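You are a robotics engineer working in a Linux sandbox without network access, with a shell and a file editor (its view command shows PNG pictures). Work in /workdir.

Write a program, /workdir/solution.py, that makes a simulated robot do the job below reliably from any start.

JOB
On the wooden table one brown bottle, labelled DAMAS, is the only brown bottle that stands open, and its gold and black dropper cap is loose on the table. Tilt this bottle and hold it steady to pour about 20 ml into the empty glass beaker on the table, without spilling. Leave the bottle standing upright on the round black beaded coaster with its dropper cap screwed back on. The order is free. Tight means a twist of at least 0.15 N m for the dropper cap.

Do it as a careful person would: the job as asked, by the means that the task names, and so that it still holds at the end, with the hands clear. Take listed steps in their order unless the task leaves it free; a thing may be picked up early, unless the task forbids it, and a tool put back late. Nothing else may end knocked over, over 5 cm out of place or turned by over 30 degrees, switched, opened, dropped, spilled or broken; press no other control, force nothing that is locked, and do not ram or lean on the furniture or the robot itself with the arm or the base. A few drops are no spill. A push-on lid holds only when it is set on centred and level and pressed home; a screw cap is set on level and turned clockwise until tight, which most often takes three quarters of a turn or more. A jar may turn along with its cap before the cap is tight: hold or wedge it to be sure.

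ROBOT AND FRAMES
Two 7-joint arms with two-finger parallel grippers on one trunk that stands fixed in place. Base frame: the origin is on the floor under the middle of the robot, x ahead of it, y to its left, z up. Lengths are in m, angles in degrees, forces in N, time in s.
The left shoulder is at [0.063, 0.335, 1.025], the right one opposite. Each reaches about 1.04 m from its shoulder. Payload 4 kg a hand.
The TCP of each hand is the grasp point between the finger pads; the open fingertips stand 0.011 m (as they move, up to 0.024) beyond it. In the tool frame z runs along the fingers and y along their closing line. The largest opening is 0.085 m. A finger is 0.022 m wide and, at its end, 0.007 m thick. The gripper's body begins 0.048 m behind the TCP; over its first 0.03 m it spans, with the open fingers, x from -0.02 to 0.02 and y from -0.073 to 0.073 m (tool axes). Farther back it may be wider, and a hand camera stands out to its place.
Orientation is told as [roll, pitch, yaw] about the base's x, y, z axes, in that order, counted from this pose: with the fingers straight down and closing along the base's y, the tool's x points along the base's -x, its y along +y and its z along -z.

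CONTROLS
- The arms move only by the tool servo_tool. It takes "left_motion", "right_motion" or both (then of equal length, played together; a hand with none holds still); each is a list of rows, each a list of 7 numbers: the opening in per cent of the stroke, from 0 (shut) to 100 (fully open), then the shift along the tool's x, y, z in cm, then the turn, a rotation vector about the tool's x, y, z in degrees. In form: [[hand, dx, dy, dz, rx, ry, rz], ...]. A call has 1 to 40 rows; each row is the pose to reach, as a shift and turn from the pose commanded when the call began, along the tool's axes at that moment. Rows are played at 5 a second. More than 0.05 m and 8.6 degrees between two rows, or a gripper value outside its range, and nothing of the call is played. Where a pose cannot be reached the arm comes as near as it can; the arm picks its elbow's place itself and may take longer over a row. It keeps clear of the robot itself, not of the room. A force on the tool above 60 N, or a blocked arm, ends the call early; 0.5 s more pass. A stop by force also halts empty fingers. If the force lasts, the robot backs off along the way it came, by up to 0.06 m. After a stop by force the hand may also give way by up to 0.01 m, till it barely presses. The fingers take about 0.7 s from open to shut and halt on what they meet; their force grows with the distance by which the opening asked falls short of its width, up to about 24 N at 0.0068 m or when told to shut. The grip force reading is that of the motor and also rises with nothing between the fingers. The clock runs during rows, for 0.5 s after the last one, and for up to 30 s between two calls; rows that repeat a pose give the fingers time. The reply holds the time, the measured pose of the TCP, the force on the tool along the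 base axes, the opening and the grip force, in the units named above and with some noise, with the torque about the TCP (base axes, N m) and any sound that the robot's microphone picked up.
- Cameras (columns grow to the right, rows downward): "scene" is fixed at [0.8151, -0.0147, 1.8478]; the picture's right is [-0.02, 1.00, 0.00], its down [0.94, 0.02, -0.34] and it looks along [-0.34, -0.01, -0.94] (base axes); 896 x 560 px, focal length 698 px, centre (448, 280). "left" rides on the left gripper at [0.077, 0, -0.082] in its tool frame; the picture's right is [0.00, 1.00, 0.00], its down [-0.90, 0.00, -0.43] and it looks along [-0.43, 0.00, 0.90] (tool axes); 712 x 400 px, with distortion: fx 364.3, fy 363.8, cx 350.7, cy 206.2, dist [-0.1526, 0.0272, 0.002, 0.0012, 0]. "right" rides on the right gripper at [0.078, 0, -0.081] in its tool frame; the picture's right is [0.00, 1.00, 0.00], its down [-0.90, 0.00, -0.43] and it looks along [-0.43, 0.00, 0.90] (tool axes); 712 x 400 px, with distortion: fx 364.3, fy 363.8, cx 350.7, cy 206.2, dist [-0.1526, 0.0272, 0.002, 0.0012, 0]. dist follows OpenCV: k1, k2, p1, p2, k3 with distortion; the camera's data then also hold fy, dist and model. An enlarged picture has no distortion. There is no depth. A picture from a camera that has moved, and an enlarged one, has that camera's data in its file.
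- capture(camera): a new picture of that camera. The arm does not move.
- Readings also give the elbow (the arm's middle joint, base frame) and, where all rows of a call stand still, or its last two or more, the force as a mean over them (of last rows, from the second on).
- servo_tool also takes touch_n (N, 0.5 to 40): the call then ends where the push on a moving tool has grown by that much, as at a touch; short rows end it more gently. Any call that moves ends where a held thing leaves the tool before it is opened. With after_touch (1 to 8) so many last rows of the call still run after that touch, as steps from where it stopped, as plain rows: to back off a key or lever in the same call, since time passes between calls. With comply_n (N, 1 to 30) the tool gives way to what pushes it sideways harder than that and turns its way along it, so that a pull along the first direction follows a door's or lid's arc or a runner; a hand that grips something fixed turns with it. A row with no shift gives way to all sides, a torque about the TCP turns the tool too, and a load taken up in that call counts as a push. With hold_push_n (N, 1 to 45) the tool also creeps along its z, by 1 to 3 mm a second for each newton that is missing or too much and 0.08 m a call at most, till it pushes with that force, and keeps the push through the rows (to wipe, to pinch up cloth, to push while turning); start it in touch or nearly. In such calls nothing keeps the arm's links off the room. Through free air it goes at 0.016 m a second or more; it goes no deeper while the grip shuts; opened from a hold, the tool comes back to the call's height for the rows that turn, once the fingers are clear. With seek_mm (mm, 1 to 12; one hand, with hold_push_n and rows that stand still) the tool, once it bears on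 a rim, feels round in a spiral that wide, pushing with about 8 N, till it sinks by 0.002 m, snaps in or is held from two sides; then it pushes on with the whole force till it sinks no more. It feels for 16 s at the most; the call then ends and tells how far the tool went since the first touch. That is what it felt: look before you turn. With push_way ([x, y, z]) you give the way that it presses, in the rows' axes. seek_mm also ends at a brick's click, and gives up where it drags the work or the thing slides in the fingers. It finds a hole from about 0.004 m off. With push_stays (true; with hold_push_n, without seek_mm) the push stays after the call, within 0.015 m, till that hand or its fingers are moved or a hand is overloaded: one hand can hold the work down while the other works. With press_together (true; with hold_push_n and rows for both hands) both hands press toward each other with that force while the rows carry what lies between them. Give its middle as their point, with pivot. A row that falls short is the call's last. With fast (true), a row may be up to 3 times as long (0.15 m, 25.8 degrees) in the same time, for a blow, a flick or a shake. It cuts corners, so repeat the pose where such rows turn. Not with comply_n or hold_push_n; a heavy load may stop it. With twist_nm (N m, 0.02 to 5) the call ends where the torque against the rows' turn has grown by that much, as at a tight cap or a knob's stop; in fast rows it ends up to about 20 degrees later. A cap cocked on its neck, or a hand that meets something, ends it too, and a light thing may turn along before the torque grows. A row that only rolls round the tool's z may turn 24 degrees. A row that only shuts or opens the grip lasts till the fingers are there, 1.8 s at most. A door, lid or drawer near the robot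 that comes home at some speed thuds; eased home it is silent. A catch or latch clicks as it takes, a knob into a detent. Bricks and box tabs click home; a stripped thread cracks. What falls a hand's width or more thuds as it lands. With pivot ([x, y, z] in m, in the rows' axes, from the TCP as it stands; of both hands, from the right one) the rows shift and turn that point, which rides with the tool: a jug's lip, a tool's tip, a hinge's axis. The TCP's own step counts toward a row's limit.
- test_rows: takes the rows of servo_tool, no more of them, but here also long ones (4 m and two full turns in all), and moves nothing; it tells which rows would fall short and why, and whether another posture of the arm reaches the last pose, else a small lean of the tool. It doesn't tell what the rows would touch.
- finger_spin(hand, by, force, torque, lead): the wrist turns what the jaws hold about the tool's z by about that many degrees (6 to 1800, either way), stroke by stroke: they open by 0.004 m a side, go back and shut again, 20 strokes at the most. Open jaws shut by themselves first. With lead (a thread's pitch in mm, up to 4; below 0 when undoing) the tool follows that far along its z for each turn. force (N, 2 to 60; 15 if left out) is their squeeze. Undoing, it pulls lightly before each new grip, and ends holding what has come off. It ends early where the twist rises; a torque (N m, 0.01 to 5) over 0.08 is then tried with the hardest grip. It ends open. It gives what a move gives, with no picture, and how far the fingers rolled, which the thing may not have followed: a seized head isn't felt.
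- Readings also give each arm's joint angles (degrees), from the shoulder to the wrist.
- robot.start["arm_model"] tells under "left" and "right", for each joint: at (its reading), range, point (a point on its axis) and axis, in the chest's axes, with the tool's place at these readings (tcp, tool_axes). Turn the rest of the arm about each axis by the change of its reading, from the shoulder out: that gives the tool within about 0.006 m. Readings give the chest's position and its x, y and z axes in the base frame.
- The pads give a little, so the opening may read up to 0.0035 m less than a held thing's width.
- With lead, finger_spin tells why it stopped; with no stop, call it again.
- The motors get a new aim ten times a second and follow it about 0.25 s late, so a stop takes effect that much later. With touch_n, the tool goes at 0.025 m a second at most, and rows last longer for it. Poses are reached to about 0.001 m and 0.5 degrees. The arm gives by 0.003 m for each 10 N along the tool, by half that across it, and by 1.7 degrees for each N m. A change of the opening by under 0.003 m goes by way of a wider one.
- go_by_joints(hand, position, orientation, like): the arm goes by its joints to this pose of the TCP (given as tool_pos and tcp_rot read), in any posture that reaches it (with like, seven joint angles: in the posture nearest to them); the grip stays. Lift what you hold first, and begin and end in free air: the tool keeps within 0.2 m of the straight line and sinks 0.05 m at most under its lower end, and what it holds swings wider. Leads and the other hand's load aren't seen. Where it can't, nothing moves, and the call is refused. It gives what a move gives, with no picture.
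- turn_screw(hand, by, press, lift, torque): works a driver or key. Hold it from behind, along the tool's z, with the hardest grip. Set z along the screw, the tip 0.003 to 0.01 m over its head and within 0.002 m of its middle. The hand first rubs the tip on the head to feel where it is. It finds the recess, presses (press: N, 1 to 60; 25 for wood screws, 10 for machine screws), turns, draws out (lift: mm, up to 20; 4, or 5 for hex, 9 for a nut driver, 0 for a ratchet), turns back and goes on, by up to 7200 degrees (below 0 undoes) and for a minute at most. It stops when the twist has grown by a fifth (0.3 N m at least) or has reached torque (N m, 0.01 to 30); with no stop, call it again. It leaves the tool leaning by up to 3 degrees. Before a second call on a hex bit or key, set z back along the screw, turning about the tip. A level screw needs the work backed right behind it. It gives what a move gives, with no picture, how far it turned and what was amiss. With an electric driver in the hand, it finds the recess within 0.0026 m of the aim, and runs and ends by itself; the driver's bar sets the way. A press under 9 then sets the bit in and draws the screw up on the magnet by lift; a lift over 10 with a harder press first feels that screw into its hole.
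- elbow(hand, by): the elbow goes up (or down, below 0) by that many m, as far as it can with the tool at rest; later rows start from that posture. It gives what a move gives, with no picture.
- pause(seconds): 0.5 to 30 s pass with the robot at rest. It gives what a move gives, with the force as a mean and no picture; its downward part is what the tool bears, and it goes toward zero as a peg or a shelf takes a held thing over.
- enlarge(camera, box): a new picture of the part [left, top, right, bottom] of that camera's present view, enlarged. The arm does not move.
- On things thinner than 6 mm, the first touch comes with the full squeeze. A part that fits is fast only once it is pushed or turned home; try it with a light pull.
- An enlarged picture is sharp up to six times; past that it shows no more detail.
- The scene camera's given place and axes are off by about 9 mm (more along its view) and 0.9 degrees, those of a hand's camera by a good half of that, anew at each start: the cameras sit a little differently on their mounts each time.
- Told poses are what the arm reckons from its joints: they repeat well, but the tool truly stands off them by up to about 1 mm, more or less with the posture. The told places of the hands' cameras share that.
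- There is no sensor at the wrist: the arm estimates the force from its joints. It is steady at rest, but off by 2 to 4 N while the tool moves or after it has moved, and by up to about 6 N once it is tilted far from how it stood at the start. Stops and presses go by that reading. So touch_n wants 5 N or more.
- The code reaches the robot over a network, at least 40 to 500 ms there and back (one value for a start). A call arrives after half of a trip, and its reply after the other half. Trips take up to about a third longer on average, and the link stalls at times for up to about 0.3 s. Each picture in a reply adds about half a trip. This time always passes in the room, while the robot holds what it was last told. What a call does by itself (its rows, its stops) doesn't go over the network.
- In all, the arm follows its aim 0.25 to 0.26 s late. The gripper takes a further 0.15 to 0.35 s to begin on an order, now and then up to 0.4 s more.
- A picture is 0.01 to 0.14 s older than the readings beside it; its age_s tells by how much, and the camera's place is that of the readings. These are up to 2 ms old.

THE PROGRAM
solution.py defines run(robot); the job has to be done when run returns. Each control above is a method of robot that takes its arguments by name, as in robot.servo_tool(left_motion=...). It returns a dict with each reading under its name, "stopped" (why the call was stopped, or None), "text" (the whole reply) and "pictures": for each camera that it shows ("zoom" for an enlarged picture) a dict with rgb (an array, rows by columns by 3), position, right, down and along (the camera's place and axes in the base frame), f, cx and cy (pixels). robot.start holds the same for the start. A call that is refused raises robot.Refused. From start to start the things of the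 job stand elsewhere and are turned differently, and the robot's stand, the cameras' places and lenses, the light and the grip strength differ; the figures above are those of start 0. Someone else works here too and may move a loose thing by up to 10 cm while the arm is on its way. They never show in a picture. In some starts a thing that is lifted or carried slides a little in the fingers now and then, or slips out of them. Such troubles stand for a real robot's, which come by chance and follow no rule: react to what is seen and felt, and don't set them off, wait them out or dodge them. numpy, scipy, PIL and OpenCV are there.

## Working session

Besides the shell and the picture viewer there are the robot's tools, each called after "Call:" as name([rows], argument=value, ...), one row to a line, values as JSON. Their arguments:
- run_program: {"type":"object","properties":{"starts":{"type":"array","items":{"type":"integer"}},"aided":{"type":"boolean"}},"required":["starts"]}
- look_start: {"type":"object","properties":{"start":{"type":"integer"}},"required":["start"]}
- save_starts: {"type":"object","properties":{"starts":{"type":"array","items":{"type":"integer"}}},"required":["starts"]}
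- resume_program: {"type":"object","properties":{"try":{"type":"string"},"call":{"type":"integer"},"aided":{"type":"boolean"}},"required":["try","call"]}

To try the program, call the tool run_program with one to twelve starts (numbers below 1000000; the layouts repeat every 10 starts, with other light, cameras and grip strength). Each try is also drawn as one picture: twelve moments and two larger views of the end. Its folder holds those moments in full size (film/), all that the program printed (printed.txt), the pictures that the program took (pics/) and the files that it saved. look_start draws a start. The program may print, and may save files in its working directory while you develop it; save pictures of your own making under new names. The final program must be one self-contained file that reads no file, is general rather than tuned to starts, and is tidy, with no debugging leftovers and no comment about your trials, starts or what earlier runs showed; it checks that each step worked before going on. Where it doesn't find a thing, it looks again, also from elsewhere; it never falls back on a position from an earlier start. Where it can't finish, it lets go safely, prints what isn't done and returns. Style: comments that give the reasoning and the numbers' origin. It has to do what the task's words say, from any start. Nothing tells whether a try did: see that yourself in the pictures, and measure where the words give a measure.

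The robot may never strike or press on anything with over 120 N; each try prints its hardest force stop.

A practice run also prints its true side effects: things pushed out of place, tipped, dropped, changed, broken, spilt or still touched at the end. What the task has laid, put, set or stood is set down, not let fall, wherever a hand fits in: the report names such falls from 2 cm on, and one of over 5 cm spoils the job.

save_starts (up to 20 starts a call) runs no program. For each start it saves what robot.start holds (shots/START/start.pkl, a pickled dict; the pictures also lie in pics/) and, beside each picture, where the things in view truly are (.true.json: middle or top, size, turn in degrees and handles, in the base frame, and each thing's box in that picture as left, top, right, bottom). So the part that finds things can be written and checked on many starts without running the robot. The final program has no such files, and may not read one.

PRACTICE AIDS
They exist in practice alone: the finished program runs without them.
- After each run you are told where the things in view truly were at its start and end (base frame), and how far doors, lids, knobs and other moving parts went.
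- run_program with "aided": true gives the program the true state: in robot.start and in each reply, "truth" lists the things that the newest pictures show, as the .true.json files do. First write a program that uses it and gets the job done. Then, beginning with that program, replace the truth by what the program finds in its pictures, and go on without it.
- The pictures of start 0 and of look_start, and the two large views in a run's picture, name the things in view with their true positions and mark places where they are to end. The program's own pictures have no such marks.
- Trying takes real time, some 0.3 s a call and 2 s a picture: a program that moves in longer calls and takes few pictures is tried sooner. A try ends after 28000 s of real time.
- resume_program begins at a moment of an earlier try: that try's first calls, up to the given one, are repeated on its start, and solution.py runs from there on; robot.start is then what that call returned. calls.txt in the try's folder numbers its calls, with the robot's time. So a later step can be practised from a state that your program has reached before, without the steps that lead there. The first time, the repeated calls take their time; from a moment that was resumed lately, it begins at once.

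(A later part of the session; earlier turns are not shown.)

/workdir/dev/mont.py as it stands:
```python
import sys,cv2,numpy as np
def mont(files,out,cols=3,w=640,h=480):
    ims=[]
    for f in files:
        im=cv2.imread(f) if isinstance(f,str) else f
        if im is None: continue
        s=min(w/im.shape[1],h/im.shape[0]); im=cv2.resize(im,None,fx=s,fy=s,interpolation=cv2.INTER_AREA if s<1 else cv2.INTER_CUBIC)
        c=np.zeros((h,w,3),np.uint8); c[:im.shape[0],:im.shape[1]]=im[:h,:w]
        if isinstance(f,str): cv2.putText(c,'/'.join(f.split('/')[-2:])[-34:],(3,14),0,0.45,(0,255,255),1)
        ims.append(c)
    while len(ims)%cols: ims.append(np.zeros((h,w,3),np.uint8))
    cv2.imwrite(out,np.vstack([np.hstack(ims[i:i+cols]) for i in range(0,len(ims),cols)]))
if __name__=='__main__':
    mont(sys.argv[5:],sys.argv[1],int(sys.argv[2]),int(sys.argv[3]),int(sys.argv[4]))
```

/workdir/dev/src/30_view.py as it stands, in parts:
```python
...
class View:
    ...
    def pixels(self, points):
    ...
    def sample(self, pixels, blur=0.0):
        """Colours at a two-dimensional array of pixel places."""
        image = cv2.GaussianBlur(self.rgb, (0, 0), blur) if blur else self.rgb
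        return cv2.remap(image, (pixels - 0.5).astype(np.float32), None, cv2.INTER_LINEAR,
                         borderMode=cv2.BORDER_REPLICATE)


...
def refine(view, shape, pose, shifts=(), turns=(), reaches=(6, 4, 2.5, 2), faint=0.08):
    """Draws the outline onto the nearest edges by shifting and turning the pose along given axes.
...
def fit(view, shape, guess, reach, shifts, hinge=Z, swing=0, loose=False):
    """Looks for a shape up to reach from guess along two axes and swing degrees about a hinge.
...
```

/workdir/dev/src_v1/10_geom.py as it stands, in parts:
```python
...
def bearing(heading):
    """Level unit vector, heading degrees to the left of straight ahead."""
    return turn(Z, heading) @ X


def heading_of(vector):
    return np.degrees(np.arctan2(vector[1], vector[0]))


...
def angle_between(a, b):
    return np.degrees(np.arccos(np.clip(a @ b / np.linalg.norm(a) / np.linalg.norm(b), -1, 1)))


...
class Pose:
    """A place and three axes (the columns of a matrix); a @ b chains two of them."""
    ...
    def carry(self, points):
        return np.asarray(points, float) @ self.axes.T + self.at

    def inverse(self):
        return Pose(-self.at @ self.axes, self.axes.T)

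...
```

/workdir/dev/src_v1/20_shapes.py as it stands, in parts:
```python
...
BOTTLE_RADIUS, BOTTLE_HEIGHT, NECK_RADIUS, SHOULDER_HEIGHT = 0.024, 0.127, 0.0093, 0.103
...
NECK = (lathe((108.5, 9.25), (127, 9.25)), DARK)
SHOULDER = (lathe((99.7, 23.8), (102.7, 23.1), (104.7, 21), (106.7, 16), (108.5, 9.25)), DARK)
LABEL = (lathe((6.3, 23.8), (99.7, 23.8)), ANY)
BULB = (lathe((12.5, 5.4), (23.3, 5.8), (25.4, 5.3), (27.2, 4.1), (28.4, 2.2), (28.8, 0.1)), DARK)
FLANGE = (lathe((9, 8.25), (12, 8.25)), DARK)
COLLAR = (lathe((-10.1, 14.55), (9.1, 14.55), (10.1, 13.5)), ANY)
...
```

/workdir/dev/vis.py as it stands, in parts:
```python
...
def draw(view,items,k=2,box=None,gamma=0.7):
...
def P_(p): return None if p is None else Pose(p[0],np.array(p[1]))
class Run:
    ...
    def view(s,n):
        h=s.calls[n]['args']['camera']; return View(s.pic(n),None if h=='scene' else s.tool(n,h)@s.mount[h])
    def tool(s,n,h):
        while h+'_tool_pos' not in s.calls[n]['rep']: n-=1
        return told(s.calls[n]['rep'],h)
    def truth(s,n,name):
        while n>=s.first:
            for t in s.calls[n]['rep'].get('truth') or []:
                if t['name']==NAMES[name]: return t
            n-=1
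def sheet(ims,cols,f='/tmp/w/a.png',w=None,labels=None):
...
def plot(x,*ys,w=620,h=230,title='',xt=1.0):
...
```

```bash
cd /workdir; cat > /tmp/w/t.py <<'E'
exec(open('/workdir/dev/vis.py').read())
def tube_offset(view,bottle):
    bottle,sup=refine(view,[NECK,SHOULDER],bottle,(X,Y,Z))
    mouth=bottle.carry(BOTTLE_HEIGHT*Z); h=heading_of(mouth-view.camera.at); ahead,side=bearing(h),bearing(h+90)
    across=np.arange(-0.008,0.00801,0.0001)
    pts=mouth+np.outer(across,side)+np.arange(-0.003,0.0031,0.0005)[:,None,None]*ahead
    t=np.median(np.log(view.sample(view.pixels(pts),0.5).mean(-1)+10),axis=0)
    rise=np.clip(t[8:]-t[:-8],-0.5,0.5)
    score=np.minimum(rise[:-66],-rise[66:]); k=score.argmax()
    return across[4+33+k],score[k],sup,t,across,side
ims=[]
for s in (10,14,15,16,18,19,23):
  r=Run(f'013_start{s}')
  for ev in [e for e in r.events if e['name']=='@check_load' and e['thing']=='cap'][1::2][:2]:
    n=ev['n']+4
    load=P_(ev['after']['hands']['right']['load'])
    cap=np.array(r.truth(n,'cap')['centre']); bot=np.array(r.truth(n,'bottle')['centre'])
    for m,h in ((n,'right'),(n-1,'left'),(n-2,'left')):
        v=r.view(m); b=r.tool(m,'right')@load if h=='right' else P_(ev['after']['things']['bottle'])
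        o,q,sup,t,ac,side=tube_offset(v,b)
        print(s,m,h,f'{o*1000:.1f} q {q:.2f} true {(cap-bot)@side*1000:.1f}',sup.round(2))
        ims.append(plot(ac*1000,t,title=f'{s} {m} {h}',w=310,h=120,xt=2))
sheet(ims,6)
E
python3 /tmp/w/t.py
```

```text
10 122 right -2.2 q 0.50 true -1.4 [0.63 0.68]
10 121 left -0.5 q 0.50 true -0.3 [0.73 0.7 ]
10 120 left -0.5 q 0.50 true -0.3 [0.66 0.79]
14 114 right 1.3 q 0.50 true 1.7 [0.62 0.69]
14 113 left -0.5 q 0.50 true -1.1 [0.69 0.7 ]
14 112 left -0.5 q 0.50 true -1.1 [0.71 0.75]
15 115 right 0.6 q 0.50 true 1.4 [0.55 0.66]
15 114 left -0.3 q 0.50 true 0.2 [0.74 0.55]
15 113 left -0.1 q 0.50 true 0.2 [0.69 0.57]
15 133 right 0.8 q 0.50 true 1.4 [0.55 0.66]
15 132 left -0.3 q 0.50 true 0.2 [0.75 0.57]
15 131 left -0.1 q 0.50 true 0.2 [0.72 0.6 ]
16 122 right -0.6 q 0.50 true 0.0 [0.69 0.65]
16 121 left -0.7 q 0.50 true 0.0 [0.75 0.74]
16 120 left -0.8 q 0.50 true 0.0 [0.67 0.81]
18 122 right 1.7 q 0.50 true 1.4 [0.65 0.66]
18 121 left 0.1 q 0.50 true 0.3 [0.77 0.69]
18 120 left 0.4 q 0.50 true 0.3 [0.75 0.77]
18 140 right -0.0 q 0.50 true 0.0 [0.64 0.68]
18 139 left -0.4 q 0.50 true 0.0 [0.77 0.67]
18 138 left -0.2 q 0.50 true 0.0 [0.76 0.8 ]
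19 122 right -0.3 q 0.50 true -0.6 [0.65 0.53]
19 121 left -0.8 q 0.43 true -0.8 [0.76 0.81]
19 120 left -0.5 q 0.49 true -0.8 [0.79 0.84]
23 122 right -0.8 q 0.50 true 0.0 [0.59 0.66]
23 121 left 0.1 q 0.50 true 0.0 [0.66 0.81]
23 120 left 0.3 q 0.50 true 0.0 [0.69 0.82]
```

```bash
cd /workdir; cat > /tmp/w/t.py <<'E'
exec(open('/workdir/dev/vis.py').read())
ims=[]
for s in (10,14,16,18,19,23):
  r=Run(f'013_start{s}')
  st=[e for e in r.events if e['name']=='@step' and e['step']=='shelve_bottle'][0]; n=st['n']
  load=P_(st['state']['hands']['right']['load']); v=r.view(n); b=r.tool(n,'right')@load
  b,sup0=refine(v,[SHOULDER,LABEL],b,(X,Y,Z))
  h=heading_of(b.at-v.camera.at); side=bearing(h+90)
  c,sup=fit(v,[BULB,FLANGE,COLLAR],b@Pose(0.122*Z),0.012,(side,Z),bearing(h),8)
  rel=b.inverse()@c
  t=r.truth(n,'cap'); tb=r.truth(n,'bottle')
  print(s,rel.at*1000,angle_between(rel.axes[:,2],Z).round(1),sup.round(2),sup0.round(2),'true',t['centre'][2]+0.0368-0.9395,t.get('tilt'), r.truth(n-8,'cap')['centre'][2]+0.0368-0.9395)
  ims.append(draw(v,[([BULB,FLANGE,COLLAR],c,(0,255,0)),([SHOULDER,LABEL],b,(0,0,255))],box=20))
print(t,tb)
sheet(ims,6)
E
python3 /tmp/w/t.py; cat runs/013_start23/calls.txt | sed -n 130,140p | cut -c1-300; python3 - <<'E'
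import pickle
l=pickle.load(open('/workdir/runs/013_start23/log.pkl','rb'))
e=[x for x in l if x['name']=='finger_spin'][0]; print({k:v for k,v in e['rep'].items() if k!='truth'})
E
```

```text
10 [  0.2579  -0.1749 120.2193] 1.8 [0.71 0.62 0.3 ] [0.72 0.46] true 0.12229999999999985 0 0.12529999999999997
14 [ -0.3087   0.1761 119.9766] 0.9 [0.68 0.66 0.3 ] [0.72 0.41] true 0.12229999999999985 0 0.12529999999999997
16 [  0.4059  -0.2931 120.3408] 1.8 [0.67 0.56 0.42] [0.73 0.46] true 0.12229999999999985 0 0.12529999999999997
18 [ -0.2052   0.1284 120.1065] 0.2 [0.69 0.62 0.31] [0.68 0.51] true 0.12229999999999985 0 0.12429999999999986
19 [  0.3057  -0.2028 120.4894] 1.4 [0.67 0.58 0.47] [0.47 0.47] true 0.12229999999999985 0 0.12529999999999997
23 [ -0.1857   0.12   120.2499] 0.1 [0.68 0.61 0.23] [0.68 0.43] true 0.12229999999999985 0 0.12529999999999997
{'name': 'dropper cap', 'centre': [0.601, 0.25, 1.025], 'size': [0.029, 0.029, 0.131], 'yaw': 25.0, 'tilt': 0, 'foot_top_z': [0.959, 1.09]} {'name': 'dropper bottle', 'centre': [0.601, 0.25, 1.004], 'size': [0.048, 0.048, 0.127], 'yaw': -63.0, 'tilt': 0, 'foot_top_z': [0.94, 1.067]}
130 182.2 s servo_tool
131 183.2 s servo_tool
132 183.3 s capture
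133 184.7 s servo_tool
134 227.8 s finger_spin
135 229.5 s servo_tool
136 231.1 s servo_tool
137 231.2 s capture
138 233.8 s servo_tool
139 242.5 s go_by_joints
140 243.9 s servo_tool
{'stopped': 'the twist at the wrist rose to the torque asked for', 'time_s': 227.8, 'left_tool_pos': [0.6008, 0.2507, 1.0765], 'left_tcp_rot': [0.0, -0.4, 47.6], 'left_wrist_force': [0.1, 0.3, 0.2], 'left_mean force': [-0.04, 0.27, -0.24], 'left_ft_torque': [-0.18, 0.11, 0.06], 'left_width': 0.0436, 'left_grip_force': 0.1, 'left_joint angles': [-12.6, 41.1, -52.1, 53.6, 31.9, 96.8, 105.3], 'left_elbow': [0.3249, 0.3971, 1.3452], 'right_tool_pos': [0.5987, 0.2479, 1.0031], 'right_tcp_rot': [2.9, 84.1, -121.9], 'right_wrist_force': [-0.7, -0.9, -1.4], 'right_mean force': [-0.35, -0.86, -1.25], 'right_ft_torque': [0.32, 0.17, 0.26], 'right_width': 0.0452, 'right_grip_force': 28.0, 'right_joint angles': [33.1, 50.4, -13.7, 98.0, 15.5, -50.3, 2.3], 'right_elbow': [0.334, -0.1581, 1.2941], 'chest position': [0.0, -0.0001, 1.0249], 'chest axes': [[1.0, 0.0, 0.0], [0.0, 1.0, 0.0], [0.0, 0.0, 1.0]], 'fingers rolled': 382.0, 'strokes': 4, 'pictures': {}}
```

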